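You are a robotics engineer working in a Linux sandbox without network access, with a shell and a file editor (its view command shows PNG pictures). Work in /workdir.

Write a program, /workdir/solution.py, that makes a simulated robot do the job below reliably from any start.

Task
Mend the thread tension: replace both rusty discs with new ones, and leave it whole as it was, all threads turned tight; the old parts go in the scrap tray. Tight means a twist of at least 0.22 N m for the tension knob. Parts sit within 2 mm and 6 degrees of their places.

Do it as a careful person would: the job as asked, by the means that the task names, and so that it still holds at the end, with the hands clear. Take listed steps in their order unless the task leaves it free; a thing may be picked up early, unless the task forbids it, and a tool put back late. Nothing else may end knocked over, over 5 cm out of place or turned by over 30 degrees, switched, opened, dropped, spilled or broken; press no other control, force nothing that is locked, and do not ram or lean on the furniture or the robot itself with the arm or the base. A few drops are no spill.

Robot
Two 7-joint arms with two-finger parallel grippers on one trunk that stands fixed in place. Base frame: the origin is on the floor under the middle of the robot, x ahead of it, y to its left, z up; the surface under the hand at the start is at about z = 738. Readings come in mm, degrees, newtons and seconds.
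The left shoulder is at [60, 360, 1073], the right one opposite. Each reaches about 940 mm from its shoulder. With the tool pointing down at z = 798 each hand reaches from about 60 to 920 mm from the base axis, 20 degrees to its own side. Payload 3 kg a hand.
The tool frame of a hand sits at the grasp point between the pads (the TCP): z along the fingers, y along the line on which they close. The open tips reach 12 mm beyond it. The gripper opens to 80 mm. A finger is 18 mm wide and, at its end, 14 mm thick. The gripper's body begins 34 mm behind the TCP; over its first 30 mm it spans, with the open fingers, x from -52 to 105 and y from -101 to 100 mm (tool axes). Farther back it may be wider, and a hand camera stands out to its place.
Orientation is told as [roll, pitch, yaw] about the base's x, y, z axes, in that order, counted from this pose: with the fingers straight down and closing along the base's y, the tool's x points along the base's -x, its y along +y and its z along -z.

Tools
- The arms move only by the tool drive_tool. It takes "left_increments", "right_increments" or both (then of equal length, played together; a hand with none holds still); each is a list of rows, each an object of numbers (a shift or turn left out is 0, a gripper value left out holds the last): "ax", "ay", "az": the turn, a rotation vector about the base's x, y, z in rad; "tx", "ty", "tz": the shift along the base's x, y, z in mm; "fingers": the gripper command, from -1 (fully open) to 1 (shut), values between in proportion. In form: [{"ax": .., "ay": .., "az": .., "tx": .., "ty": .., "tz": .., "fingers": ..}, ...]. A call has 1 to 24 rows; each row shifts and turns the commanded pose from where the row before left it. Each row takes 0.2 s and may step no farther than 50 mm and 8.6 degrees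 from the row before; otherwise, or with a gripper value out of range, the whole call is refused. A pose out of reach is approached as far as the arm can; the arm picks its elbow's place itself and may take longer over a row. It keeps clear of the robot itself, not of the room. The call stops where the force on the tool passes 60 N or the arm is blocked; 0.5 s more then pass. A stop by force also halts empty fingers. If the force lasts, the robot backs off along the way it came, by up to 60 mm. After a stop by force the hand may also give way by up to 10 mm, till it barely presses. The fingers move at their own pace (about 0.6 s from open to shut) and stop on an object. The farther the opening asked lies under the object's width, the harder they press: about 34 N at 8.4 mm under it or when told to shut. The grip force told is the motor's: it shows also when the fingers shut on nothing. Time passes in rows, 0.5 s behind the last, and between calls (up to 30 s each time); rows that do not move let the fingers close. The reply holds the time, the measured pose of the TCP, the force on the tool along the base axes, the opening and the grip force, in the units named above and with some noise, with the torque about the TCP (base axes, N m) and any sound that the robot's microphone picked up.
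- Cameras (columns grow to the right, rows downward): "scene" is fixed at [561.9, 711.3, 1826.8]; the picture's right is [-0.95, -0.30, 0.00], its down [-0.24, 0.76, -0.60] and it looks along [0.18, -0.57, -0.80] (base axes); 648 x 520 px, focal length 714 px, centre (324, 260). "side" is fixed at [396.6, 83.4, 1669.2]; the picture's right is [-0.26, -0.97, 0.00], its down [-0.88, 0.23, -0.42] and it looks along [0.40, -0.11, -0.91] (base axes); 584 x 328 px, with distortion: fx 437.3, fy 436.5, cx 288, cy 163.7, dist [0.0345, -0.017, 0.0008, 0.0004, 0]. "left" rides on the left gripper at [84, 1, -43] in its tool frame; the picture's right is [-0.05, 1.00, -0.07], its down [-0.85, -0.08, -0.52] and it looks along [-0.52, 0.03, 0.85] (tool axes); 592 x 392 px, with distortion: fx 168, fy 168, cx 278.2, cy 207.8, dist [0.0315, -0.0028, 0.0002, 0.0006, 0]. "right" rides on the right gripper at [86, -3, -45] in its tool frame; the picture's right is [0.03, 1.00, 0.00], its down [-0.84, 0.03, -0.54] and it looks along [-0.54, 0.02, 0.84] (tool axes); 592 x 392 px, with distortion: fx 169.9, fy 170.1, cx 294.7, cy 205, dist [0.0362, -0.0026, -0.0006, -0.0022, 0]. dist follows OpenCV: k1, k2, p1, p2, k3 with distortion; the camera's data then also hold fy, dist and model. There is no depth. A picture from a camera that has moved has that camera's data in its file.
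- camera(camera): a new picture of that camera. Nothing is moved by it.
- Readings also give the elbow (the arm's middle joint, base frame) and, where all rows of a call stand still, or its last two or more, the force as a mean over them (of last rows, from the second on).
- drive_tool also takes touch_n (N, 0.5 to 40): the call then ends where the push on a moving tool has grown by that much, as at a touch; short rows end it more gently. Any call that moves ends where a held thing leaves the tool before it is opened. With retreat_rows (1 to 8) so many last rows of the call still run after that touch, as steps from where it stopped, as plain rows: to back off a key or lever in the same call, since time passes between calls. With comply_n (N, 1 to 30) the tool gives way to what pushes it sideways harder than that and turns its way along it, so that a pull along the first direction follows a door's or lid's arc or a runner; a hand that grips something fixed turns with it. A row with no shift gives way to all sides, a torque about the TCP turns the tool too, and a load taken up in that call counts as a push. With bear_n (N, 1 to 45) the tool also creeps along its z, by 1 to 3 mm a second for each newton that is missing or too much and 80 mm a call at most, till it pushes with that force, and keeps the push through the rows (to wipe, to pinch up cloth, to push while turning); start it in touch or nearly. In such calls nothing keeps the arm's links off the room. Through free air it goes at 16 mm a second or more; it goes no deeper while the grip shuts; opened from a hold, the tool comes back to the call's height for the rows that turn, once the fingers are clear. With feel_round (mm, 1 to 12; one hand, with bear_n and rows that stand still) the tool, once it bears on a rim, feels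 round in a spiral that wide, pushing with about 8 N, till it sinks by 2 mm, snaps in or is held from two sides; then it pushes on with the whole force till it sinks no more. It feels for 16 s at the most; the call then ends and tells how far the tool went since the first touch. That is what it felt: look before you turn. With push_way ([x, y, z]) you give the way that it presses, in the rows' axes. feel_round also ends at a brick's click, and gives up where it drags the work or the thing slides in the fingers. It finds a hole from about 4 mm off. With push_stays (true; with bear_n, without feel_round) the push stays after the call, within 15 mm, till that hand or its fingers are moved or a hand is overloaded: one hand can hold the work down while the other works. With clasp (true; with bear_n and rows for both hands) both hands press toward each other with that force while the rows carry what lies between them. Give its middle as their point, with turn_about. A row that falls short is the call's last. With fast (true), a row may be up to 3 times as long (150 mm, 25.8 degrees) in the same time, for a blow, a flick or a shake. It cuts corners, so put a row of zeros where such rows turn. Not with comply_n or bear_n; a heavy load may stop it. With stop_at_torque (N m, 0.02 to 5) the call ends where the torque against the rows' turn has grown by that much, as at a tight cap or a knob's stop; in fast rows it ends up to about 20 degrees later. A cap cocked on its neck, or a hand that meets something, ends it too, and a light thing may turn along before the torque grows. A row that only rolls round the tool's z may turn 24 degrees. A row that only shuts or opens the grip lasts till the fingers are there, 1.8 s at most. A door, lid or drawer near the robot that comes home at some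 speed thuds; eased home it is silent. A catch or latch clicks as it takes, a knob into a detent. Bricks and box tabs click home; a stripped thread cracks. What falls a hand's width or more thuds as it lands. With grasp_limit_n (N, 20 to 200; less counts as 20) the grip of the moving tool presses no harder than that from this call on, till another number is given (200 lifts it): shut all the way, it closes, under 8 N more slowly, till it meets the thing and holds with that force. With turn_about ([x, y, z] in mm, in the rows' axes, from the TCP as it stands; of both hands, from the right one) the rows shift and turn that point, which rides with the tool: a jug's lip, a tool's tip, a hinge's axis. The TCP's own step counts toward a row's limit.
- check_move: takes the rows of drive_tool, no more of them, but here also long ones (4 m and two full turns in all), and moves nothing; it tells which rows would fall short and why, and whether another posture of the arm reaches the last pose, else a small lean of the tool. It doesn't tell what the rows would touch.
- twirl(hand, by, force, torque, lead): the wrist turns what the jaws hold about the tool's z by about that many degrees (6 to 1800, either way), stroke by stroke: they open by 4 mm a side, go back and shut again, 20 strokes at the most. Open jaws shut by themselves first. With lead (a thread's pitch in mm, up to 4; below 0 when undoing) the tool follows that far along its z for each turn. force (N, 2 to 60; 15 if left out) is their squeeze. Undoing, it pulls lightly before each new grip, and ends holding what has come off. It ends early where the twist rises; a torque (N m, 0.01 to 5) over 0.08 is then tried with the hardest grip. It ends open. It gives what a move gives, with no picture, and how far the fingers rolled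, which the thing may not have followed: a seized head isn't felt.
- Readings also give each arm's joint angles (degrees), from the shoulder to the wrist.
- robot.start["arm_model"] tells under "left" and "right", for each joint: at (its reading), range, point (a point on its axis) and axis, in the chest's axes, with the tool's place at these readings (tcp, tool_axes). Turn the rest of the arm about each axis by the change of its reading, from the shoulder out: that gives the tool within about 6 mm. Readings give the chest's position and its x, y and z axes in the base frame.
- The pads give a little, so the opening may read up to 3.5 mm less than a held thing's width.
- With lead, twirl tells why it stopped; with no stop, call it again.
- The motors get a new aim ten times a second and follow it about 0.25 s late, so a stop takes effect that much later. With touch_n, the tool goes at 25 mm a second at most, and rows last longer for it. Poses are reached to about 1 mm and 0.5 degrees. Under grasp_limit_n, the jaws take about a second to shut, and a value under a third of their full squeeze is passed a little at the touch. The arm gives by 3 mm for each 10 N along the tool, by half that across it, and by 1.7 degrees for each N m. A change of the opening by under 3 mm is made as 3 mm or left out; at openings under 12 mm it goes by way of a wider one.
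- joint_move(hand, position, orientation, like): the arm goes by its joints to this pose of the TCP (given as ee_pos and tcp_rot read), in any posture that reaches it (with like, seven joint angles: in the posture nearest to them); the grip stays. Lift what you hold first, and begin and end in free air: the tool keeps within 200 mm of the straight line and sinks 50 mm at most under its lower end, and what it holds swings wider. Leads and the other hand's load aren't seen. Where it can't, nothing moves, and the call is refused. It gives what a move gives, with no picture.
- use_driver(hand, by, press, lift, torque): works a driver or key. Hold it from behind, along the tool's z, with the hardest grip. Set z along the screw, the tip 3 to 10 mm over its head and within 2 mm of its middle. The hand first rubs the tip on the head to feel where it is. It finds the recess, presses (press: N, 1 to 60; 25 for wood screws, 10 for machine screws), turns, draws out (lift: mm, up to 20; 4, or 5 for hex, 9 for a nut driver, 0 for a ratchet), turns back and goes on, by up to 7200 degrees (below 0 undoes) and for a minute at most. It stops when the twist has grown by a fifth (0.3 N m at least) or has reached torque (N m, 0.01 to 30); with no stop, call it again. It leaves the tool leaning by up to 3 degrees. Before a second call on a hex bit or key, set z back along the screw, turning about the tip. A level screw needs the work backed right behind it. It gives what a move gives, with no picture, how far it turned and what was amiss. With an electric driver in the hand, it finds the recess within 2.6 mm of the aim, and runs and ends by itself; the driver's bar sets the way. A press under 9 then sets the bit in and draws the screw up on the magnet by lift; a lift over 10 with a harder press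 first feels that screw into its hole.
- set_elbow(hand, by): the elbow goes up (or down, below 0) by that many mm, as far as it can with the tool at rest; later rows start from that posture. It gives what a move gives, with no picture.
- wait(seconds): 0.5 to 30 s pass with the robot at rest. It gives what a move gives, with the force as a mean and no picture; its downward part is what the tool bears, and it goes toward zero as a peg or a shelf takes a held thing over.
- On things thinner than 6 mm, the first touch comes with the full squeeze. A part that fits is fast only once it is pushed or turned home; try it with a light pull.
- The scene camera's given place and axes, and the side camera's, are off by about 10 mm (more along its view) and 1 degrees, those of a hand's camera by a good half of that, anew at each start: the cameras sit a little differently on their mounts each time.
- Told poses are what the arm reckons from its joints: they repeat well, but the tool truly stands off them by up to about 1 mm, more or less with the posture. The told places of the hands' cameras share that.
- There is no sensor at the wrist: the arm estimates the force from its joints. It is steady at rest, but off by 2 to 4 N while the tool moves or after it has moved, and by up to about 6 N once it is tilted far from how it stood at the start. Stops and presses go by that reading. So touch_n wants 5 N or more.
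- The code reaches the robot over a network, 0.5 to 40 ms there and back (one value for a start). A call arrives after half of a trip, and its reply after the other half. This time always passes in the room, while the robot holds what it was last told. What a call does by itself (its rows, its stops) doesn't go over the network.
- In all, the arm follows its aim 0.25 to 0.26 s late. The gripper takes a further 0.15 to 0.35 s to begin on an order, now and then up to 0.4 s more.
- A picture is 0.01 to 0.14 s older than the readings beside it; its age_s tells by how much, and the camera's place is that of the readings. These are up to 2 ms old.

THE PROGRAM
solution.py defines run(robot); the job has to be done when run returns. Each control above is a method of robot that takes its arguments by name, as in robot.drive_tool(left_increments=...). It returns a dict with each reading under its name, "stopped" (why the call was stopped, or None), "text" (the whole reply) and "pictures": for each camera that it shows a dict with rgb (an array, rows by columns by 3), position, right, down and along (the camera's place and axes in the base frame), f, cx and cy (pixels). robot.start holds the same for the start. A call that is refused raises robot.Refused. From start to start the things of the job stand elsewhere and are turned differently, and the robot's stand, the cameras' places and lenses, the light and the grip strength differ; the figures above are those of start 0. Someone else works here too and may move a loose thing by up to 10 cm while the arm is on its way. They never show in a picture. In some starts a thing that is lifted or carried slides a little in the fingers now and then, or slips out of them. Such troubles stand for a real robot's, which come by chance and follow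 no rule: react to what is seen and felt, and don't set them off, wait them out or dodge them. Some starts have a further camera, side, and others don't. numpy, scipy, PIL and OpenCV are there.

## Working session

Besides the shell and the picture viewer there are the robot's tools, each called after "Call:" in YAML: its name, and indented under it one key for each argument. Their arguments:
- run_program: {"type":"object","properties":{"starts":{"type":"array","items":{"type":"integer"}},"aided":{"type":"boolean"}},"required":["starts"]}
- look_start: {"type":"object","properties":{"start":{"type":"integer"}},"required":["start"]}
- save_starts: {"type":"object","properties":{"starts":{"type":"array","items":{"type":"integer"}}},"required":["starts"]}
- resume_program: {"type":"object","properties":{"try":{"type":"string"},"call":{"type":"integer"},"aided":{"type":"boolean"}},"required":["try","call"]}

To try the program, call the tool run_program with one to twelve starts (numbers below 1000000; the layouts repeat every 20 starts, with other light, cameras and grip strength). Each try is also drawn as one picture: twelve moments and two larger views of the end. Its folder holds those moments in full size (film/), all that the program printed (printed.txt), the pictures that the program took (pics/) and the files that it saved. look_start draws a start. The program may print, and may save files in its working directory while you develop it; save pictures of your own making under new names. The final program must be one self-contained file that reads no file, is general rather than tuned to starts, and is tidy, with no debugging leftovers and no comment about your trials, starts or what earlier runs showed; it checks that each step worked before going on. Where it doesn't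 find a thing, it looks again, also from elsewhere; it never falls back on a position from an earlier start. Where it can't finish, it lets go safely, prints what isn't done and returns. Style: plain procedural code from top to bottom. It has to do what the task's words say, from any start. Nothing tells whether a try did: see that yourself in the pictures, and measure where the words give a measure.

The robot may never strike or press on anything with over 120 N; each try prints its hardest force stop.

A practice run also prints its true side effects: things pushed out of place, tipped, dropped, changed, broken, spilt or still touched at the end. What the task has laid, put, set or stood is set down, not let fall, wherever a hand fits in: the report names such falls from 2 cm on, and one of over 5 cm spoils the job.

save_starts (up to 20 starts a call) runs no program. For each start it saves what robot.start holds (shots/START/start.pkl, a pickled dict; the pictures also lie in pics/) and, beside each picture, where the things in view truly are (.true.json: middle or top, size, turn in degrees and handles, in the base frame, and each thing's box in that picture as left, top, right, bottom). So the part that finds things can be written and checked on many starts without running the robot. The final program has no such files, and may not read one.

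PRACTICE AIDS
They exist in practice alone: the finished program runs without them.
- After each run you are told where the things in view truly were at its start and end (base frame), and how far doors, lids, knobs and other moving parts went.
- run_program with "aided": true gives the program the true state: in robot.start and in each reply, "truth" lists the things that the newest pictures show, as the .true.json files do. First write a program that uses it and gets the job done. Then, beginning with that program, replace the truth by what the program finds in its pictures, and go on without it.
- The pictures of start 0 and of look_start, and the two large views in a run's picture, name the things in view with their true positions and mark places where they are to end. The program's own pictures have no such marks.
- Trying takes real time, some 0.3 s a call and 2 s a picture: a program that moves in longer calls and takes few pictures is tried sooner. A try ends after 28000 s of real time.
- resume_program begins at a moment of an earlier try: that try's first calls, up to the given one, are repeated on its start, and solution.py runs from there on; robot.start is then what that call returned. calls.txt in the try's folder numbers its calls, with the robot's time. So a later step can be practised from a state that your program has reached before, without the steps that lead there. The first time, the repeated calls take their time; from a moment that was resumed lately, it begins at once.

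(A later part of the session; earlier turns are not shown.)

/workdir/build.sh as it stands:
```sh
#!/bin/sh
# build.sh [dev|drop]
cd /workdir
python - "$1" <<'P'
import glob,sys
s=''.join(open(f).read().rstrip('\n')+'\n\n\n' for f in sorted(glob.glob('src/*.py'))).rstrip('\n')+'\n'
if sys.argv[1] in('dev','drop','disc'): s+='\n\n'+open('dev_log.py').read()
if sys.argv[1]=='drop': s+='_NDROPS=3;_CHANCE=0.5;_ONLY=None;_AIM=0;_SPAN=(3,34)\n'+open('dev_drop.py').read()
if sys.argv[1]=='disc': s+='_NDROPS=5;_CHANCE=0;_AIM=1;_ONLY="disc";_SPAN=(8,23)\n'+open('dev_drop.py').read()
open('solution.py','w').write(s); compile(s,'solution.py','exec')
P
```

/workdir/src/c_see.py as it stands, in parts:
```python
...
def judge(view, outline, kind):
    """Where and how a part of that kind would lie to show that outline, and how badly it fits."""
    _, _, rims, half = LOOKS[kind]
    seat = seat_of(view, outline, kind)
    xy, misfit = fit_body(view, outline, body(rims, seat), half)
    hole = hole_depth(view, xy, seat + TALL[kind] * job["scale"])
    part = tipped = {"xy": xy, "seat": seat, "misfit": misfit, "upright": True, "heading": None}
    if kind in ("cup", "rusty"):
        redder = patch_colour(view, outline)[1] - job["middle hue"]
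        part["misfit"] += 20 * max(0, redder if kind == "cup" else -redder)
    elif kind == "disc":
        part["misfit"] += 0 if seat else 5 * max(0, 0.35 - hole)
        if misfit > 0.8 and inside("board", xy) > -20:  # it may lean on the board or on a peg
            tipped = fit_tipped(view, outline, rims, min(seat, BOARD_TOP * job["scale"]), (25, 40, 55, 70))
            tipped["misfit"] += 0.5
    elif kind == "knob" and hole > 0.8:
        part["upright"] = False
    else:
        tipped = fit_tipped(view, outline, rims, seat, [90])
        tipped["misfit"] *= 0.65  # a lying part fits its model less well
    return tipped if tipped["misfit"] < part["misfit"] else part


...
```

```bash
cd /workdir && sed -i 's/if misfit > 0.8 and inside("board", xy) > -20:/if misfit > 1.6 and inside("board", xy) > -20:/; s/tipped\["misfit"\] += 0.5/tipped["misfit"] += 1.25/' src/c_see.py && ./build.sh && cat solution.py
```

```text
"""Mend the thread tension: change both rusty discs for new ones and screw the knob tight.

Lengths are in mm and angles in degrees. A "height" is counted from the table top.
"""
import cv2
import numpy as np
from scipy.ndimage import binary_closing, binary_fill_holes
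from scipy.spatial.transform import Rotation

HANDS = ("left", "right")
SIDE = {"left": 1, "right": -1}
ANGLES = ("yaw", "lean", "tilt", "roll")
TOOL_DOWN = np.diag([-1.0, 1.0, -1.0])
TIP = 12.0          # the finger tips beyond the TCP
PALM = 32.5         # how far the TCP can sink below something that stands under the palm
TABLE = 738.0       # z of the table top, to about a centimetre
CELL = 5            # grain of the map of the table
TIGHT = 0.22        # N m
PAD = (9.6, 9.2, 8.1)  # outer corner of a finger pad in tool axes; y is counted from its face

# Proportions of the tension. They are multiplied by the scale that is measured at the start.
RADIUS = {"knob": 14.3, "cup": 12.5, "spring": 9.5, "disc": 15.0, "rusty": 15.0}
TALL = {"knob": 22.0, "cup": 8.3, "spring": 24.0, "disc": 3.75, "rusty": 3.75}
BOARD_TOP = 9.5
PEG_SEAT = 19.0
PLATE_TOP = 44.5
POST_TOP = 56.3
DISCS_TOP = 63.7
SPRING_TOP = 91.9
STUD_TOP = 101.7
KNOB_TOP = 113.7

# The larger things: material, height of the outline, length, width.
FIXTURES = {"base": ("green", 6, 130, 65), "tray": ("brown", 16, 130, 103), "board": ("brown", 7, 133, 65)}

# How the parts look: material, least width of the patch, rims (radius, height), trusted half of the outline.
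LOOKS = {
    "knob": ("steel", 12, ((14, 0), (14, 17), (11.5, 22)), "far"),
    "disc": ("steel", 9, ((15, 2.5), (15, 3)), None),
    "cup": ("brass", 1.5, ((11.8, 1), (11.8, 8)), "near"),
    "spring": ("coils", 8, ((9, 1), (9, 23)), None),
    "rusty": ("rust", 6, ((15, 1), (15, 5)), "end"),
}

bot = None          # the robot
now = {}            # its latest readings
aim = {}            # for each hand: the commanded pose
eye = {}            # for each hand: the measured place of its camera in tool axes
table = {}          # for each hand: z of the table top as that arm reckons it
stud = {}           # for each hand: xy of the stud as that arm reckons it
job = {}            # what else has been found out about the work


# ---------------------------------------------------------------- moving

def position(hand):
    return np.array(now[hand + "_ee_pos"], float)


def orientation(hand):
    return Rotation.from_euler("xyz", now[hand + "_tcp_rot"], degrees=True).as_matrix() @ TOOL_DOWN


def height_of(hand):
    return position(hand)[2] - table[hand]


def gap(hand):
    return now[hand + "_finger_gap"]


def is_pushed(hand):
    return np.linalg.norm(now[hand + "_force"]) > 10


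def distance(a, b):
    return float(np.linalg.norm(np.subtract(a[:2], b[:2])))


def attitude(yaw, lean, tilt=0, roll=0):
    """Tool axes: the fingers roll sideways, lean forward and turn about the vertical; then all that tilts forward."""
    turned = Rotation.from_euler("xyz", [roll, -lean, yaw], degrees=True)
    return (Rotation.from_euler("y", -tilt, degrees=True) * turned).as_matrix() @ TOOL_DOWN


def row(shift, twist):
    return dict(zip(("tx", "ty", "tz", "ax", "ay", "az"), np.r_[shift, twist].tolist()))


def drive(hand, rows, **limits):
    """Play the rows. False if the robot stopped early."""
    for first in range(0, len(rows), 24):
        now.update(bot.drive_tool(**{hand + "_increments": rows[first:first + 24]}, **limits))
        if now["stopped"]:
            return False
    return True


def aim_here(hand):
    """Take the measured pose for the commanded one."""
    roll, pitch, yaw = now[hand + "_tcp_rot"]
    aim[hand] = {"point": position(hand), "yaw": yaw, "lean": -pitch, "tilt": 0, "roll": roll}


def aimed_angles(hand):
    return np.array([aim[hand][name] for name in ANGLES], float)


def move(hand, xy=None, height=None, yaw=None, lean=None, tilt=None, step=40, turn=8, opening=None, still=0, **limits):
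    """Go straight to a pose; what is left out stays as it is. False if the robot stopped early."""
    point = aim[hand]["point"].copy()
    if xy is not None:
        point[:2] = xy[:2]
    if height is not None:
        point[2] = table[hand] + height
    shift = point - aim[hand]["point"]
    begin = aimed_angles(hand)
    end = np.array([old if new is None else new for old, new in zip(begin, (yaw, lean, tilt, 0))])
    count = int(np.ceil(max(1, np.linalg.norm(shift) / step, abs(end - begin).sum() / turn)))
    axes = [attitude(*angles) for angles in np.linspace(begin, end, count + 1)]
    rows = [row(shift / count, Rotation.from_matrix(new @ old.T).as_rotvec()) for old, new in zip(axes, axes[1:])]
    if opening is not None:
        rows[0]["fingers"] = 1 - opening / 40
    aim[hand].update(zip(ANGLES, end), point=point)
    if drive(hand, rows + [{}] * still, **limits):
        return True
    if np.allclose(begin, end, atol=1):
        aim[hand]["point"] = position(hand)
    else:
        aim_here(hand)
    return False


def settle(hand):
    """In free air, correct the command until the measured pose is the wanted one."""
    for _ in range(3):
        shift = aim[hand]["point"] - position(hand)
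        twist = Rotation.from_matrix(attitude(*aimed_angles(hand)) @ orientation(hand).T).as_rotvec()
        error = max(np.linalg.norm(shift), 2 * np.degrees(np.linalg.norm(twist)))
        if is_pushed(hand) or not 1 < error < 20:
            return
        drive(hand, [row((1 - 0.5 / error) * shift, (1 - 0.5 / error) * twist / max(1, error / 16))])


def touch_down(hand, height):
    """Sink slowly, at most to height. True if something was met; as the force is noisy, it must be met twice."""
    met = np.inf
    while not move(hand, height=height, step=2, touch_n=6):
        if met - height_of(hand) < 1.5:
            return True
        met = height_of(hand)
        move(hand, height=met + 7)
    return False


def set_fingers(hand, opening):
    for _ in range(2):
        if drive(hand, [{"fingers": 1 - opening / 40}, {}, {}]):
            break
    return gap(hand)


def clear_height():
    """Height of the TCP at which the hand and its load pass over everything."""
    return KNOB_TOP * job["scale"] + 35


def least_lean(hand, xy, height, yaw=0):
    """The smallest lean of the tool with which the arm gets there; 90 if none will do."""
    to_shoulder = np.array([60 - xy[0], 360 * SIDE[hand] - xy[1], 1073 - table[hand] - height])
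    for lean in range(40):
        along = to_shoulder @ attitude(yaw, lean)[:, 2]
        if np.hypot(along + 207, np.sqrt(to_shoulder @ to_shoulder - along ** 2) - 88) < 712:
            return lean
    return 90


def park(hand):
    rest = (420, 450 * SIDE[hand])
    if distance(position(hand), rest) > 10:
        move(hand, height=max(height_of(hand), 200))
        move(hand, rest, 300, yaw=0, lean=0, tilt=0)


def travel(hand, xy, yaw=0, lean=None, tilt=0, height=0, step=40, opening=None):
    """With the other arm out of the way, rise clear of everything and go over xy."""
    for other in HANDS:
        if other != hand:
            park(other)
    height = max(height, clear_height())
    if lean is None:
        lean = least_lean(hand, xy, TIP)
    if height_of(hand) < clear_height() - 2 and not move(hand, height=clear_height(), step=step):
        return False
    if not move(hand, xy, height, yaw, lean, tilt, step, opening=opening, still=0 if opening is None else 3):
        return False
    settle(hand)
    return True


# ---------------------------------------------------------------- seeing

def project(view, rays):
    """Pixel (column, row) at which each of the rays from the camera shows."""
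    return cv2.projectPoints(rays @ view["axes"].T, np.zeros(3), np.zeros(3), view["lens"], view["dist"])[0][:, 0]


def to_pixels(view, xy, height):
    """Pixel of each of the points at that height, and which of them are in sight."""
    rays = np.c_[xy, np.full(len(xy), height)] - view["place"]
    pixels = project(view, rays)
    inside = np.clip(pixels, 0, np.array(view["rays"].shape[1::-1]) - 1)
    in_sight = (inside == pixels).all(1) & (rays @ view["axes"][2] > 0.414 * np.linalg.norm(rays, axis=1))
    return np.rint(inside).astype(int), in_sight


def to_plane(view, pixels, height):
    """xy at which the rays through the pixels (column, row) meet the level plane at that height."""
    rays = view["rays"][pixels[:, 1], pixels[:, 0]]
    return view["place"][:2] + rays[:, :2] * (height - view["place"][2]) / np.minimum(rays[:, 2:], -0.05)


def grid(centre, half, pitch):
    steps = np.arange(-half, half + 1, pitch)
    return np.stack(np.meshgrid(steps, steps), -1).reshape(-1, 2) + np.asarray(centre[:2], float)


def brush(view, width):
    """A round kernel that is as wide in the picture as that many mm on the table."""
    size = 1 + 2 * int(width / 2 * view["lens"][0, 0] / view["place"][2])
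    return cv2.getStructuringElement(cv2.MORPH_ELLIPSE, (size, size))


def coils(view, light):
    """Small dark things with their gaps filled, cut out at half of their contrast to what is round them."""
    solid = cv2.morphologyEx(light, cv2.MORPH_OPEN, brush(view, 5))
    depth = cv2.morphologyEx(solid, cv2.MORPH_BLACKHAT, brush(view, 32))
    deepest = cv2.dilate(cv2.blur(depth, brush(view, 14).shape), brush(view, 32))
    return (depth > deepest / 2) & (deepest > 0.4)


def look(hand):
    """Take a picture with the hand's camera and sort its pixels by material.

    Colours are judged as logarithms against the table's, which cancels light, shade and colour cast.
    """
    picture = bot.camera(camera=hand)["pictures"][hand]
    eye.setdefault(hand, (picture["position"] - position(hand)) @ orientation(hand))
    place = position(hand) + orientation(hand) @ eye[hand]
    axes = np.array([picture["right"], picture["down"], picture["along"]], float)
    lens = np.array([[picture["f"], 0, picture["cx"]], [0, picture.get("fy", picture["f"]), picture["cy"]], [0, 0, 1]])
    dist = np.array(picture.get("dist", np.zeros(5)), float)
    rows, columns = picture["rgb"].shape[:2]
    pixels = np.stack(np.meshgrid(np.arange(columns), np.arange(rows)), -1).astype(float)
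    flat = cv2.undistortPoints(pixels.reshape(-1, 1, 2), lens, dist).reshape(rows, columns, 2)
    rays = np.dstack([flat, np.ones((rows, columns))]) @ axes
    view = {"place": place - np.array([0, 0, table[hand]]), "axes": axes, "lens": lens, "dist": dist, "rays": rays}

    red, green, blue = np.log(cv2.GaussianBlur(picture["rgb"].astype(np.float32), (0, 0), 1) + 8).transpose(2, 0, 1)
    near, in_sight = to_pixels(view, grid((max(place[0], 480), place[1]), 160, 8), 0)
    u, v = near[in_sight].T
    light, reddish, yellowish = (c - np.median(c[v, u]) for c in ((red + green + blue) / 3, red - green, green - blue))
    warm = reddish + yellowish
    hue = reddish / np.maximum(warm, 0.1)
    in_tool = rays @ orientation(hand)
    before_fingers = in_tool[..., 2] > -0.76 * in_tool[..., 0]
    view.update({
        "light": light, "warm": warm, "hue": hue,
        "whole": cv2.erode(before_fingers.astype(np.uint8), np.ones((7, 7)), borderValue=0) > 0,
        "bare": (abs(reddish) < 0.08) & (abs(yellowish) < 0.08) & (warm < 0.08) & (light > -0.6) & before_fingers,
        "steel": binary_fill_holes((warm > 0.08) & (reddish > 0)) & (warm < 0.45) & (reddish > -0.1),
        "green": (reddish < -0.13) & (light < -0.3),
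        "brown": warm > 0.45,
        "brass": (warm > 0.45) | ((warm > 55 / view["place"][2]) & (light < -0.5)),
        "rust": (warm > 0.45) & (hue > 0.4),
        "dark": binary_fill_holes(binary_closing((light < -0.75) & (reddish > -0.08) & (warm < 0.45), iterations=2)),
        "coils": coils(view, light) & (reddish > -0.1) & (warm < 0.45),
    })
    update_map(view)
    return view


def update_map(view):
    """Note where the table is bare, and where the tension's base, the tray and the peg board stand."""
    pixels, in_sight = to_pixels(view, job["cells"], 0)
    u, v = pixels.T
    in_sight &= view["whole"][v, u]
    job["bare"][in_sight] = cv2.medianBlur(view["bare"].astype(np.uint8), 7)[v, u][in_sight]
    for name in FIXTURES:
        footprint = find_box(view, name)
        if footprint is None:
            continue
        if name not in job or (name != "base" and distance(footprint.mean(0), view["place"]) < view["place"][2]):
            job[name] = footprint


def outlines(view, material, smooth):
    """Convex outlines, as pixels, of the patches that are wholly in sight and over about smooth mm wide."""
    mask = cv2.morphologyEx(view[material].astype(np.uint8), cv2.MORPH_OPEN, brush(view, smooth))
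    contours = cv2.findContours(mask, cv2.RETR_EXTERNAL, cv2.CHAIN_APPROX_SIMPLE)[0]
    hulls = [cv2.convexHull(contour)[:, 0] for contour in contours]
    return [hull for hull in hulls if cv2.contourArea(hull) > 40 and view["whole"][hull[:, 1], hull[:, 0]].all()]


def share(view, material, xy, height=0):
    """The share of the points that show this material."""
    pixels, in_sight = to_pixels(view, xy, height)
    return float(np.mean(view[material][pixels[:, 1], pixels[:, 0]] & in_sight))


def patch_colour(view, outline):
    """Warmth and hue of the warmer half of the patch within the outline."""
    patch = cv2.fillConvexPoly(np.zeros(view["hue"].shape, np.uint8), outline, 1) > 0
    patch &= view["warm"] >= min(0.45, np.median(view["warm"][patch]))
    return np.median(view["warm"][patch]), np.median(view["hue"][patch])


def circle(count):
    angles = np.arange(count) * 2 * np.pi / count
    return np.c_[np.cos(angles), np.sin(angles)]


def find_box(view, name):
    """Footprint (four corners) of the tension's base, the tray or the peg board; None if it isn't seen."""
    material, height, length, width = FIXTURES[name]
    found, least = None, 0.55
    for outline in outlines(view, material, 4.5):
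        if material == "brown":
            warm, hue = patch_colour(view, outline)
            if (hue < 0.14 + 0.2 * warm) != (name == "tray"):
                continue
        box = cv2.minAreaRect(to_plane(view, outline, height).astype(np.float32))
        misfit = abs(np.log(max(box[1]) / length)) + abs(np.log(min(box[1]) / width))
        filled = share(view, material, grid(box[0], 25, 5), height) > 0.15
        if misfit < least and filled and share(view, "bare", box[0] + 0.7 * length * circle(36)) > 0.3:
            found, least = cv2.boxPoints(box), misfit
    return found


def body(rims, seat=0, tilt=0, heading=0):
    """Points round the rims of a part that stands on the seat, or has tipped over by tilt toward heading."""
    points = np.vstack([np.c_[radius * circle(36), np.full(36, height)] for radius, height in rims]) * job["scale"]
    if tilt:
        points[:, 2] -= points[[0, -1], 2].mean()
        points = Rotation.from_euler("yz", [tilt, heading], degrees=True).apply(points)
        points[:, 2] -= points[:, 2].min()
    return points + (0, 0, seat)


def fit_body(view, outline, points, half=None):
< truncated lines 351-671 >
...least_lean(hand, xy, 100)), opening=2 * RADIUS[kind] * job["scale"] + 14)
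    lowest = 105 if distance(xy, stud[hand]) < 140 or kind in ("knob", "spring") else 70
    if distance(xy, stud[hand]) < 80:
        lowest = clear_height() - 15
    move(hand, height=max(part["seat"] + 70 + 2 * aim[hand]["lean"], lowest), still=1)
    view = look(hand)
    parts = [seen for seen in find_parts(view, kind) if distance(seen["xy"], part["xy"]) < 30]
    return view, min(parts, key=lambda seen: distance(seen["xy"], part["xy"]), default=None)


def plan_grip(hand, view, kind, part, tried):
    """The yaw that leaves most room for the fingers, keeps the hand off the stud and hasn't failed yet."""
    fingers = np.array([(x, side * (RADIUS[kind] + y)) for x in (-8, 0, 8) for y in (7, 14, 21) for side in (-1, 1)])
    costs = {}
    for yaw in range(-90, 91, 10):
        axes = attitude(yaw, 0)[:2, :2]
        behind, beside = (stud[hand] - part["xy"]) @ axes
        cost = abs(yaw) / 400 + 0.3 * sum(abs(yaw - other) < 25 for other in tried)
        cost += max(0, min(behind + 50, 125 - behind, 108 - abs(beside))) / 20
        cost += 10 * (least_lean(hand, part["xy"], part["seat"] + TIP, yaw) > most_lean(part))
        tips = part["xy"] + fingers @ axes.T
        cost -= min(1, min(map(from_pegs, tips)) / 18) if part["seat"] else share(view, "bare", tips)
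        if part["heading"] is not None:
            cost += {0: 0, 90: 0.4}.get((yaw - part["heading"]) % 180, 100)
        costs[yaw] = cost
    return min(costs, key=costs.get)


def most_lean(part):
    """How far the hand may lean at that part before its body meets the table."""
    return min(13 + 0.6 * part["seat"], 24)


def pick_up(hand, kind, part, yaw, lean):
    """Grip the part by its rim. Returns how far its foot is ahead of and above the TCP; None if it was missed."""
    foot = np.r_[part["xy"], part["seat"]]
    grip = foot + (0, 0, 2) - 8 * attitude(yaw, lean)[:, 2]
    move(hand, grip, yaw=yaw, lean=lean)
    careful = {"step": 5, "touch_n": 8} if distance(foot, stud[hand]) < 130 else {}
    if not move(hand, height=foot[2] + 52, **careful):
        return None
    settle(hand)
    on_peg = part["seat"] == PEG_SEAT * job["scale"]
    if not move(hand, height=grip[2] if on_peg else foot[2] + TIP + 10, step=5, touch_n=8):
        return None
    if not on_peg:
        touched = touch_down(hand, foot[2] + TIP - 5)  # the fingers may pass beside the plate or the board
        move(hand, height=(height_of(hand) if touched else foot[2] + TIP + lean / 8) + (5 if kind == "knob" else 0.7))
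    set_fingers(hand, 0)
    if (part["heading"] is None or kind == "disc") and not holding(hand, kind):
        let_go(hand)
        return None
    hold = np.array([(position(hand) - foot) @ attitude(yaw, 0)[:, 0], 0, foot[2] - height_of(hand)])
    return hold if lift_off(hand, height_of(hand) + 20) else None


def fetch(kind, leans):
    """Find the part, stand it upright if need be, and pick it up.

    leans tells for each hand what lean it needs at the goal. A part that no fit hand reaches is first brought
    nearer by the other. Returns the hand and its hold as pick_up tells it; None if no such part is seen.
    """
    doubtful, tried = [], []
    for _ in range(14):
        part = search(kind, doubtful)
        if part is None:
            return None
        limit = most_lean(part)
        reach = {h: least_lean(h, part["xy"], part["seat"] + TIP) for h in HANDS}
        hand = min(HANDS, key=lambda h: (reach[h] > limit, max(reach[h], leans[h]), h != job["hand"]))
        if reach[hand] > limit:
            raise RuntimeError("the %s lies out of reach" % kind)
        lean = max(reach[hand], leans[hand] if leans[hand] <= limit else 0)
        view, seen = look_closely(hand, kind, part, lean)
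        if seen is None:
            doubtful.append(part["xy"])
            continue
        job["last place"][kind] = seen["xy"]
        yaw = plan_grip(hand, view, kind, seen, tried)
        lean = max(lean, least_lean(hand, seen["xy"], seen["seat"] + TIP, yaw))
        if distance(seen["xy"], stud[hand]) < 70:
            lean = max(lean, 13)
        hold = pick_up(hand, kind, seen, yaw, min(lean, limit) if seen["upright"] else 17)
        tried = tried + [yaw] if hold is None else []
        if hold is None:
            continue
        if seen["upright"] and leans[hand] <= limit:
            return hand, hold
        if seen["upright"] or kind == "disc":
            set_aside(hand, kind)
        else:
            tip_over(hand, kind)
    raise RuntimeError("the %s could not be picked up" % kind)


# ---------------------------------------------------------------- taking apart

def unscrew(hand, top):
    """Turn the knob off in half turns, and end holding it."""
    tilt = least_lean(hand, stud[hand], top)
    travel(hand, stud[hand], lean=0, tilt=tilt, opening=48)
    move(hand, yaw=-90, turn=20)
    settle(hand)
    height = top - 8 * job["scale"]
    move(hand, height=height, step=5, touch_n=10)
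    for stroke in range(30):
        set_fingers(hand, 0)
        if not holding(hand, "knob"):
            return
        before = position(hand)
        height += 0.5
        turned = move(hand, height=height, yaw=90, turn=20, still=2)
        after = position(hand)
        if turned and stroke < 5:
            stud.update(dict.fromkeys(HANDS, (before + after)[:2] / 2))
        elif turned:
            move(hand, height=height + 5, step=1.5, still=2)
            if position(hand)[2] - after[2] > 3:
                return
        move(hand, stud[hand], height, lean=0, tilt=tilt)
        set_fingers(hand, gap(hand) + 13)
        move(hand, yaw=-90, turn=20)
        settle(hand)
    raise RuntimeError("the knob does not come off")


def take_off_knob(hand, top):
    unscrew(hand, top)
    if lift_off(hand, clear_height()):
        set_aside(hand, "knob")


def take_off_cup(hand):
    """Grip the cup just above the discs, and set it aside with the spring standing in it."""
    travel(hand, stud[hand], lean=least_lean(hand, stud[hand], STUD_TOP), opening=40)
    if move(hand, height=DISCS_TOP * job["scale"] + 1.3 + TIP, step=5, touch_n=8):
        settle(hand)
    set_fingers(hand, 0)
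    if lift_off(hand, clear_height()):
        set_aside(hand, "cup")


def tray_pose(hand):
    """Where, and with what yaw and lean, this hand lays something into the tray."""
    xy, yaw = job["tray"].mean(0), 0
    if least_lean(hand, xy, 18) > 13:
        outward = (xy - (60, 360 * SIDE[hand])) / distance(xy, (60, 360 * SIDE[hand]))
        xy, yaw = xy - 12 * outward, np.clip(np.degrees(np.arcsin(outward[1])), -25, 25)
    return xy, yaw, least_lean(hand, xy, 18, yaw)


def lay_in_tray(hand):
    """Lay the held old disc or discs into the tray, or on the table if this arm doesn't reach the tray."""
    grip_lean = aim[hand]["lean"]
    for _ in range(3):
        seen_at, _, lean = tray_pose(hand)
        if lean > 20 or not carry(hand, "rusty", seen_at, lean=least_lean(hand, seen_at, clear_height())):
            break
        look(hand)
        xy, yaw, lean = tray_pose(hand)
        if lean <= 20 and distance(xy, seen_at) < 30 and carry(hand, "rusty", xy, yaw, np.clip(grip_lean, lean, 20)):
            set_down(hand)
            return
    set_aside(hand, "rusty")


def take_off_discs(hand, top):
    """Grip the old discs together and scrap them. The hand leans, so that its palm passes beside the stud."""
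    grip = np.r_[stud[hand], (POST_TOP * job["scale"] + top) / 2] - 7 * attitude(0, 30)[:, 2]
    travel(hand, grip, lean=30, opening=2 * RADIUS["rusty"] * job["scale"] + 11)
    move(hand, height=grip[2], step=5, touch_n=8)
    if height_of(hand) > grip[2] + 5:
        return
    set_fingers(hand, 0)
    if not holding(hand, "rusty"):
        let_go(hand)
    elif lift_off(hand, clear_height()):
        lay_in_tray(hand)


def take_apart(hand):
    """Take the topmost part off the stud, again and again, until the stud is bare. Returns the post's height."""
    top = KNOB_TOP * job["scale"]
    for _ in range(14):
        level = top / job["scale"]
        if abs(level - SPRING_TOP) < 4:
            job["scale"] = top / SPRING_TOP  # surer than the knob, which may have sat short of tight
        if level > STUD_TOP:
            take_off_knob(hand, top)
        elif level > DISCS_TOP + 4:
            take_off_cup(hand)
        else:
            travel(hand, stud[hand], opening=60)
            if level < POST_TOP + 2 and find_stack(look(hand), stud[hand], 8) is None:
                return top
            take_off_discs(hand, top)
        top = probe(hand)
    raise RuntimeError("the stud could not be cleared")


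def scrap_strays():
    """Bring rusty discs that lie outside the tray into it. True if none is left."""
    for _ in range(5):
        job["last place"]["rusty"] = stud[job["hand"]]
        try:
            held = fetch("rusty", {hand: tray_pose(hand)[2] - 7 for hand in HANDS})
        except RuntimeError:
            return False
        if held is None:
            return True
        lay_in_tray(held[0])
    return False


# ---------------------------------------------------------------- putting together

def on_stud(hand):
    """Whether the stud stands in the held part, which then can be shifted neither forward nor back."""
    xy, height = position(hand)[:2], height_of(hand) + 0.5
    ends = []
    for shift in (2.5, -2.5):
        move(hand, xy + (shift, 0), height, step=2.5)
        ends.append(position(hand)[0])
    move(hand, (np.mean(ends), xy[1]))
    return ends[0] - ends[1] < 3.2


def thread_on(hand, hold):
    """Lower the held part onto the tip of the stud and feel for its hole. True once the stud is in it."""
    contact = STUD_TOP * job["scale"] - hold[2]
    move(hand, stud[hand] - hold[:2], contact + 10, step=20)
    settle(hand)
    if gap(hand) > 12:
        touch_down(hand, contact - 6)
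    if gap(hand) < 12:
        return False
    if on_stud(hand):
        return True
    contact = height_of(hand)
    drive(hand, [{}] * 3, bear_n=8, feel_round=5, push_way=[0, 0, -1])
    aim_here(hand)
    return height_of(hand) < contact - 2 and on_stud(hand)


def fit(kind, seat):
    """Fetch the part and slide it down the stud. If the stud doesn't find its hole, it goes back on the table."""
    leans = {h: least_lean(h, stud[h], seat + TIP) if kind == "disc" or h == job["hand"] else 90 for h in HANDS}
    held = fetch(kind, leans)
    if held is None:
        raise RuntimeError("the %s was not found" % kind)
    hand, hold = held
    if carry(hand, kind, stud[hand], lean=aim[hand]["lean"]) and thread_on(hand, hold):
        move(hand, height=max(seat - hold[2] - 3, STUD_TOP * job["scale"] - PALM + 0.5), step=3, touch_n=8)
        let_go(hand)
    elif lift_off(hand, clear_height()):
        set_aside(hand, kind)


def turn_a_little(hand):
    """Turn on by four degrees and tell the torque at rest."""
    move(hand, yaw=aim[hand]["yaw"] - 4, still=2)
    return now[hand + "_torque"][2]


def tighten(hand):
    """Grip the knob and turn it in small steps, never back. True if it was felt to be tight."""
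    idle = np.mean([turn_a_little(hand) for _ in range(6)])
    set_fingers(hand, 0)
    twists = [0, 0]
    for _ in range(24):
        twists.append(turn_a_little(hand) - idle)
        if np.median(twists[-3:]) > 3 * TIGHT:
            return True
    return np.percentile(twists, 80) > 1.4 * TIGHT  # slipping fingers still drive it at each of its corners


def screw_on(hand, top):
    """Run the knob down in half turns until it resists, then tighten it. True if it ended tight."""
    height = top - 8 * job["scale"]
    tilt = least_lean(hand, stud[hand], top)
    travel(hand, stud[hand], lean=0, tilt=tilt, opening=46)
    move(hand, height=height, step=5, touch_n=10)
    resists = tight = False
    for _ in range(26):
        move(hand, stud[hand], height, lean=0, tilt=tilt)
        move(hand, yaw=90, turn=20)
        settle(hand)
        if resists:
            resists, tight = False, tighten(hand)
        else:
            set_fingers(hand, 0)
            move(hand, height=height - 1.5)
            free = move(hand, height=height - 2, yaw=-90, turn=10, stop_at_torque=0.45)
            resists = not free or now[hand + "_torque"][2] > 0.28
            height = max(height - 0.5, (KNOB_TOP - 8) * job["scale"])
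        if tight or not holding(hand, "knob"):
            break
        set_fingers(hand, gap(hand) + 13)
    let_go(hand)
    return tight


def put_together(hand, post):
    """Feel the height of the stack and do what comes next, again and again, until the knob is down and tight."""
    top, tight = post, False
    for _ in range(16):
        level = POST_TOP + (top - post) / job["scale"]
        if level < DISCS_TOP - 2:
            job["last place"]["disc"] = job["board"].mean(0)
            fit("disc", top)
        elif level < DISCS_TOP + 4:
            fit("cup", top)
        elif level < DISCS_TOP + TALL["cup"] + 4:
            fit("spring", top - TALL["cup"] / 2)
        elif abs(level - SPRING_TOP) < 2.2:
            fit("knob", STUD_TOP * job["scale"] - 5)
        elif level < KNOB_TOP - 6:
            take_off_cup(hand)
        elif not tight:
            tight = screw_on(hand, top)
        elif level > KNOB_TOP + 2:
            tight = False
            take_off_knob(hand, top)
        else:
            return
        top = probe(hand)
    raise RuntimeError("the parts are not all back on the stud and tight")


# ---------------------------------------------------------------- the job

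def stand_back():
    """Let go of what is still held, on the table if it has been lifted, and take both hands clear."""
    for hand in HANDS:
        aim_here(hand)
        if now[hand + "_finger_force"] > 10 and gap(hand) > 12:
            if height_of(hand) > clear_height() - 5:
                set_aside(hand, "part")
            let_go(hand)
    for hand in HANDS:
        park(hand)


def run(robot):
    global bot
    bot = robot
    now.update(robot.start)
    cells = grid((550, 0), 450, CELL)
    job.update({"scale": 1.07, "last place": {}, "cells": cells, "bare": np.zeros(len(cells), np.uint8)})
    for hand in HANDS:
        table[hand] = TABLE
        aim_here(hand)

    post, scrapped, whole = None, False, False
    try:
        survey()
        for hand in HANDS:
            calibrate(hand)
        job["hand"] = find_tension()
        post = take_apart(job["hand"])
        scrapped = scrap_strays()
        put_together(job["hand"], post)
        whole = True
    except (RuntimeError, robot.Refused) as trouble:
        print("Stopped:", trouble)
    stand_back()

    if post is None:
        print("Not done: the rusty discs are not off the stud.")
    if not scrapped:
        print("Not done: the rusty discs are not both in the scrap tray.")
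    if not whole:
        print("Not done: the tension is not whole and tight with two new discs.")
```

```bash
cd /workdir && ./build.sh disc && tail -5 solution.py && cat dr.py | head -40
```

```text
            b=job['board']; to=b.mean(0)+(b[1]-b[0])*_rng.uniform(-.5,.5)+(b[2]-b[1])*_rng.uniform(-.5,.5)
        if least_lean(hand,to,150)<=aim[hand]['lean']:
            _carry0(hand,kind,to,*a,**k); _t('* DROP left the tool'); set_fingers(hand,gap(hand)+8); set_fingers(hand,0); return False
        _left[0]+=1
    return _carry0(hand,kind,xy,*a,**k)
import glob,re,sys
for f in sorted(glob.glob(sys.argv[1]+'/trace.txt')):
    L=open(f).read().split('\n'); print('==',f.split('/')[1]); on=False; o=''
    for i,l in enumerate(L):
        if 'DROP' in l or ('left the tool' in l and 'DROP' not in L[i-1] and 'DROP' not in L[i-2]):
            if o: print(o)
            on=True; first=True; o=' drop@'+l.split()[0]
        elif on and '# pic' in l and first:
            first=False; o+=' pic'+l.split()[3]+' '+' '.join(re.findall(r'n_disc(\S+)',l))
        elif on and '* pick_up' in l: o+=' P(s%s,y%s)%s'%(re.search(r'seat:(\d+)',l)[1],re.search(r'\}, (-?\d+)',l)[1],'-' if l.endswith('None') else '+')
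        elif on and '* search' in l and l.endswith('None'): o+=' NOTSEEN'
        elif on and '* thread_on' in l: o+=' T'+('+' if l.endswith('True') else '-')
    print(o)
```

Call:
run_program:
  starts: [236,237,240]
  aided: true

```text
start 236: the program ran to its end; ended at 762 s after 459 calls; force stops 0; side effects: none; picture: runs/050_start236/film.png
truly, at the start (base frame, mm): tension disc middle [636.0, -126.0, 765.0], turned -87.0 degrees; tension disc middle [665.0, -189.0, 765.0], turned 127.0 degrees; spring cup middle [756.0, 4.0, 816.0], turned -100.0 degrees; tension spring middle [756.0, 4.0, 828.0], turned -100.0 degrees; tension knob middle [756.0, 4.0, 852.0], turned -100.0 degrees; rusty disc middle [756.0, 4.0, 805.0], turned -100.0 degrees; rusty disc middle [756.0, 4.0, 809.0], turned -100.0 degrees; scrap tray top [748.0, 223.0, 747.0], turned -70.0 degrees; peg board middle [650.0, -158.0, 758.0], turned -65.0 degrees; scrap tray middle [748.0, 223.0, 756.0], turned -70.0 degrees
truly, at the end (base frame, mm): tension disc middle [756.0, 3.0, 805.0], turned -61.0 degrees; tension disc middle [756.0, 3.0, 809.0], turned -145.0 degrees; spring cup middle [575.0, 5.0, 748.0], turned -98.0 degrees; tension spring middle [575.0, 4.0, 761.0], turned -101.0 degrees; tension knob middle [575.0, 85.0, 755.0], turned -9.0 degrees; rusty disc middle [751.0, 222.0, 749.0], turned -100.0 degrees; rusty disc middle [752.0, 223.0, 753.0], turned -98.0 degrees; scrap tray top [748.0, 222.0, 747.0], turned -70.0 degrees
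Stopped: discs ok
Not done: the tension is not whole and tight with two new discs.

start 237: the program ran to its end; ended at 608 s after 383 calls; force stops 0; side effects: none; picture: runs/050_start237/film.png
truly, at the start (base frame, mm): tension disc middle [674.0, -162.0, 761.0], turned 63.0 degrees; tension disc middle [633.0, -221.0, 761.0], turned 82.0 degrees; spring cup middle [672.0, -31.0, 814.0], turned -97.0 degrees; tension spring middle [672.0, -31.0, 827.0], turned -97.0 degrees; tension knob middle [672.0, -31.0, 853.0], turned -50.0 degrees; rusty disc middle [672.0, -31.0, 803.0], turned -97.0 degrees; rusty disc middle [672.0, -31.0, 807.0], turned -97.0 degrees; scrap tray top [753.0, 173.0, 742.0], turned -46.0 degrees; peg board middle [654.0, -192.0, 752.0], turned -124.0 degrees; scrap tray middle [753.0, 173.0, 750.0], turned -46.0 degrees
truly, at the end (base frame, mm): tension disc middle [682.0, -55.0, 803.0], turned 90.0 degrees; tension disc middle [679.0, -84.0, 789.0], turned 93.0 degrees; spring cup middle [490.0, -29.0, 743.0], turned -97.0 degrees; tension spring middle [490.0, -28.0, 756.0], turned -97.0 degrees; tension knob middle [489.0, 51.0, 750.0], turned 45.0 degrees; rusty disc middle [750.0, 171.0, 744.0], turned -97.0 degrees; rusty disc middle [755.0, 171.0, 748.0], turned -97.0 degrees; scrap tray top [753.0, 173.0, 742.0], turned -46.0 degrees
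Stopped: the disc was not found
Not done: the tension is not whole and tight with two new discs.

start 240: the program ran to its end; ended at 864 s after 503 calls; force stops 1, the hardest at 60 N; side effects: none; picture: runs/050_start240/film.png
truly, at the start (base frame, mm): tension disc middle [782.0, -177.0, 759.0], turned -93.0 degrees; tension disc middle [790.0, -243.0, 759.0], turned 113.0 degrees; spring cup middle [770.0, 15.0, 806.0], turned -103.0 degrees; tension spring middle [770.0, 15.0, 818.0], turned -103.0 degrees; tension knob middle [770.0, 15.0, 841.0], turned 68.0 degrees; rusty disc middle [770.0, 15.0, 796.0], turned -103.0 degrees; rusty disc middle [770.0, 15.0, 800.0], turned -103.0 degrees; scrap tray top [761.0, 198.0, 742.0], turned -133.0 degrees; peg board middle [786.0, -210.0, 751.0], turned -83.0 degrees; scrap tray middle [761.0, 198.0, 750.0], turned -133.0 degrees
truly, at the end (base frame, mm): tension disc middle [771.0, 14.0, 796.0], turned -85.0 degrees; tension disc middle [770.0, 14.0, 800.0], turned -35.0 degrees; spring cup middle [590.0, 15.0, 742.0], turned -102.0 degrees; tension spring middle [591.0, 15.0, 754.0], turned -103.0 degrees; tension knob middle [591.0, 94.0, 749.0], turned 165.0 degrees; rusty disc middle [765.0, 200.0, 744.0], turned -103.0 degrees; rusty disc middle [765.0, 200.0, 747.0], turned -103.0 degrees; scrap tray top [762.0, 199.0, 742.0], turned -133.0 degrees; ratchet strap middle [389.0, -793.0, 753.0], turned -103.0 degrees
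Stopped: discs ok
Not done: the tension is not whole and tight with two new discs.
```

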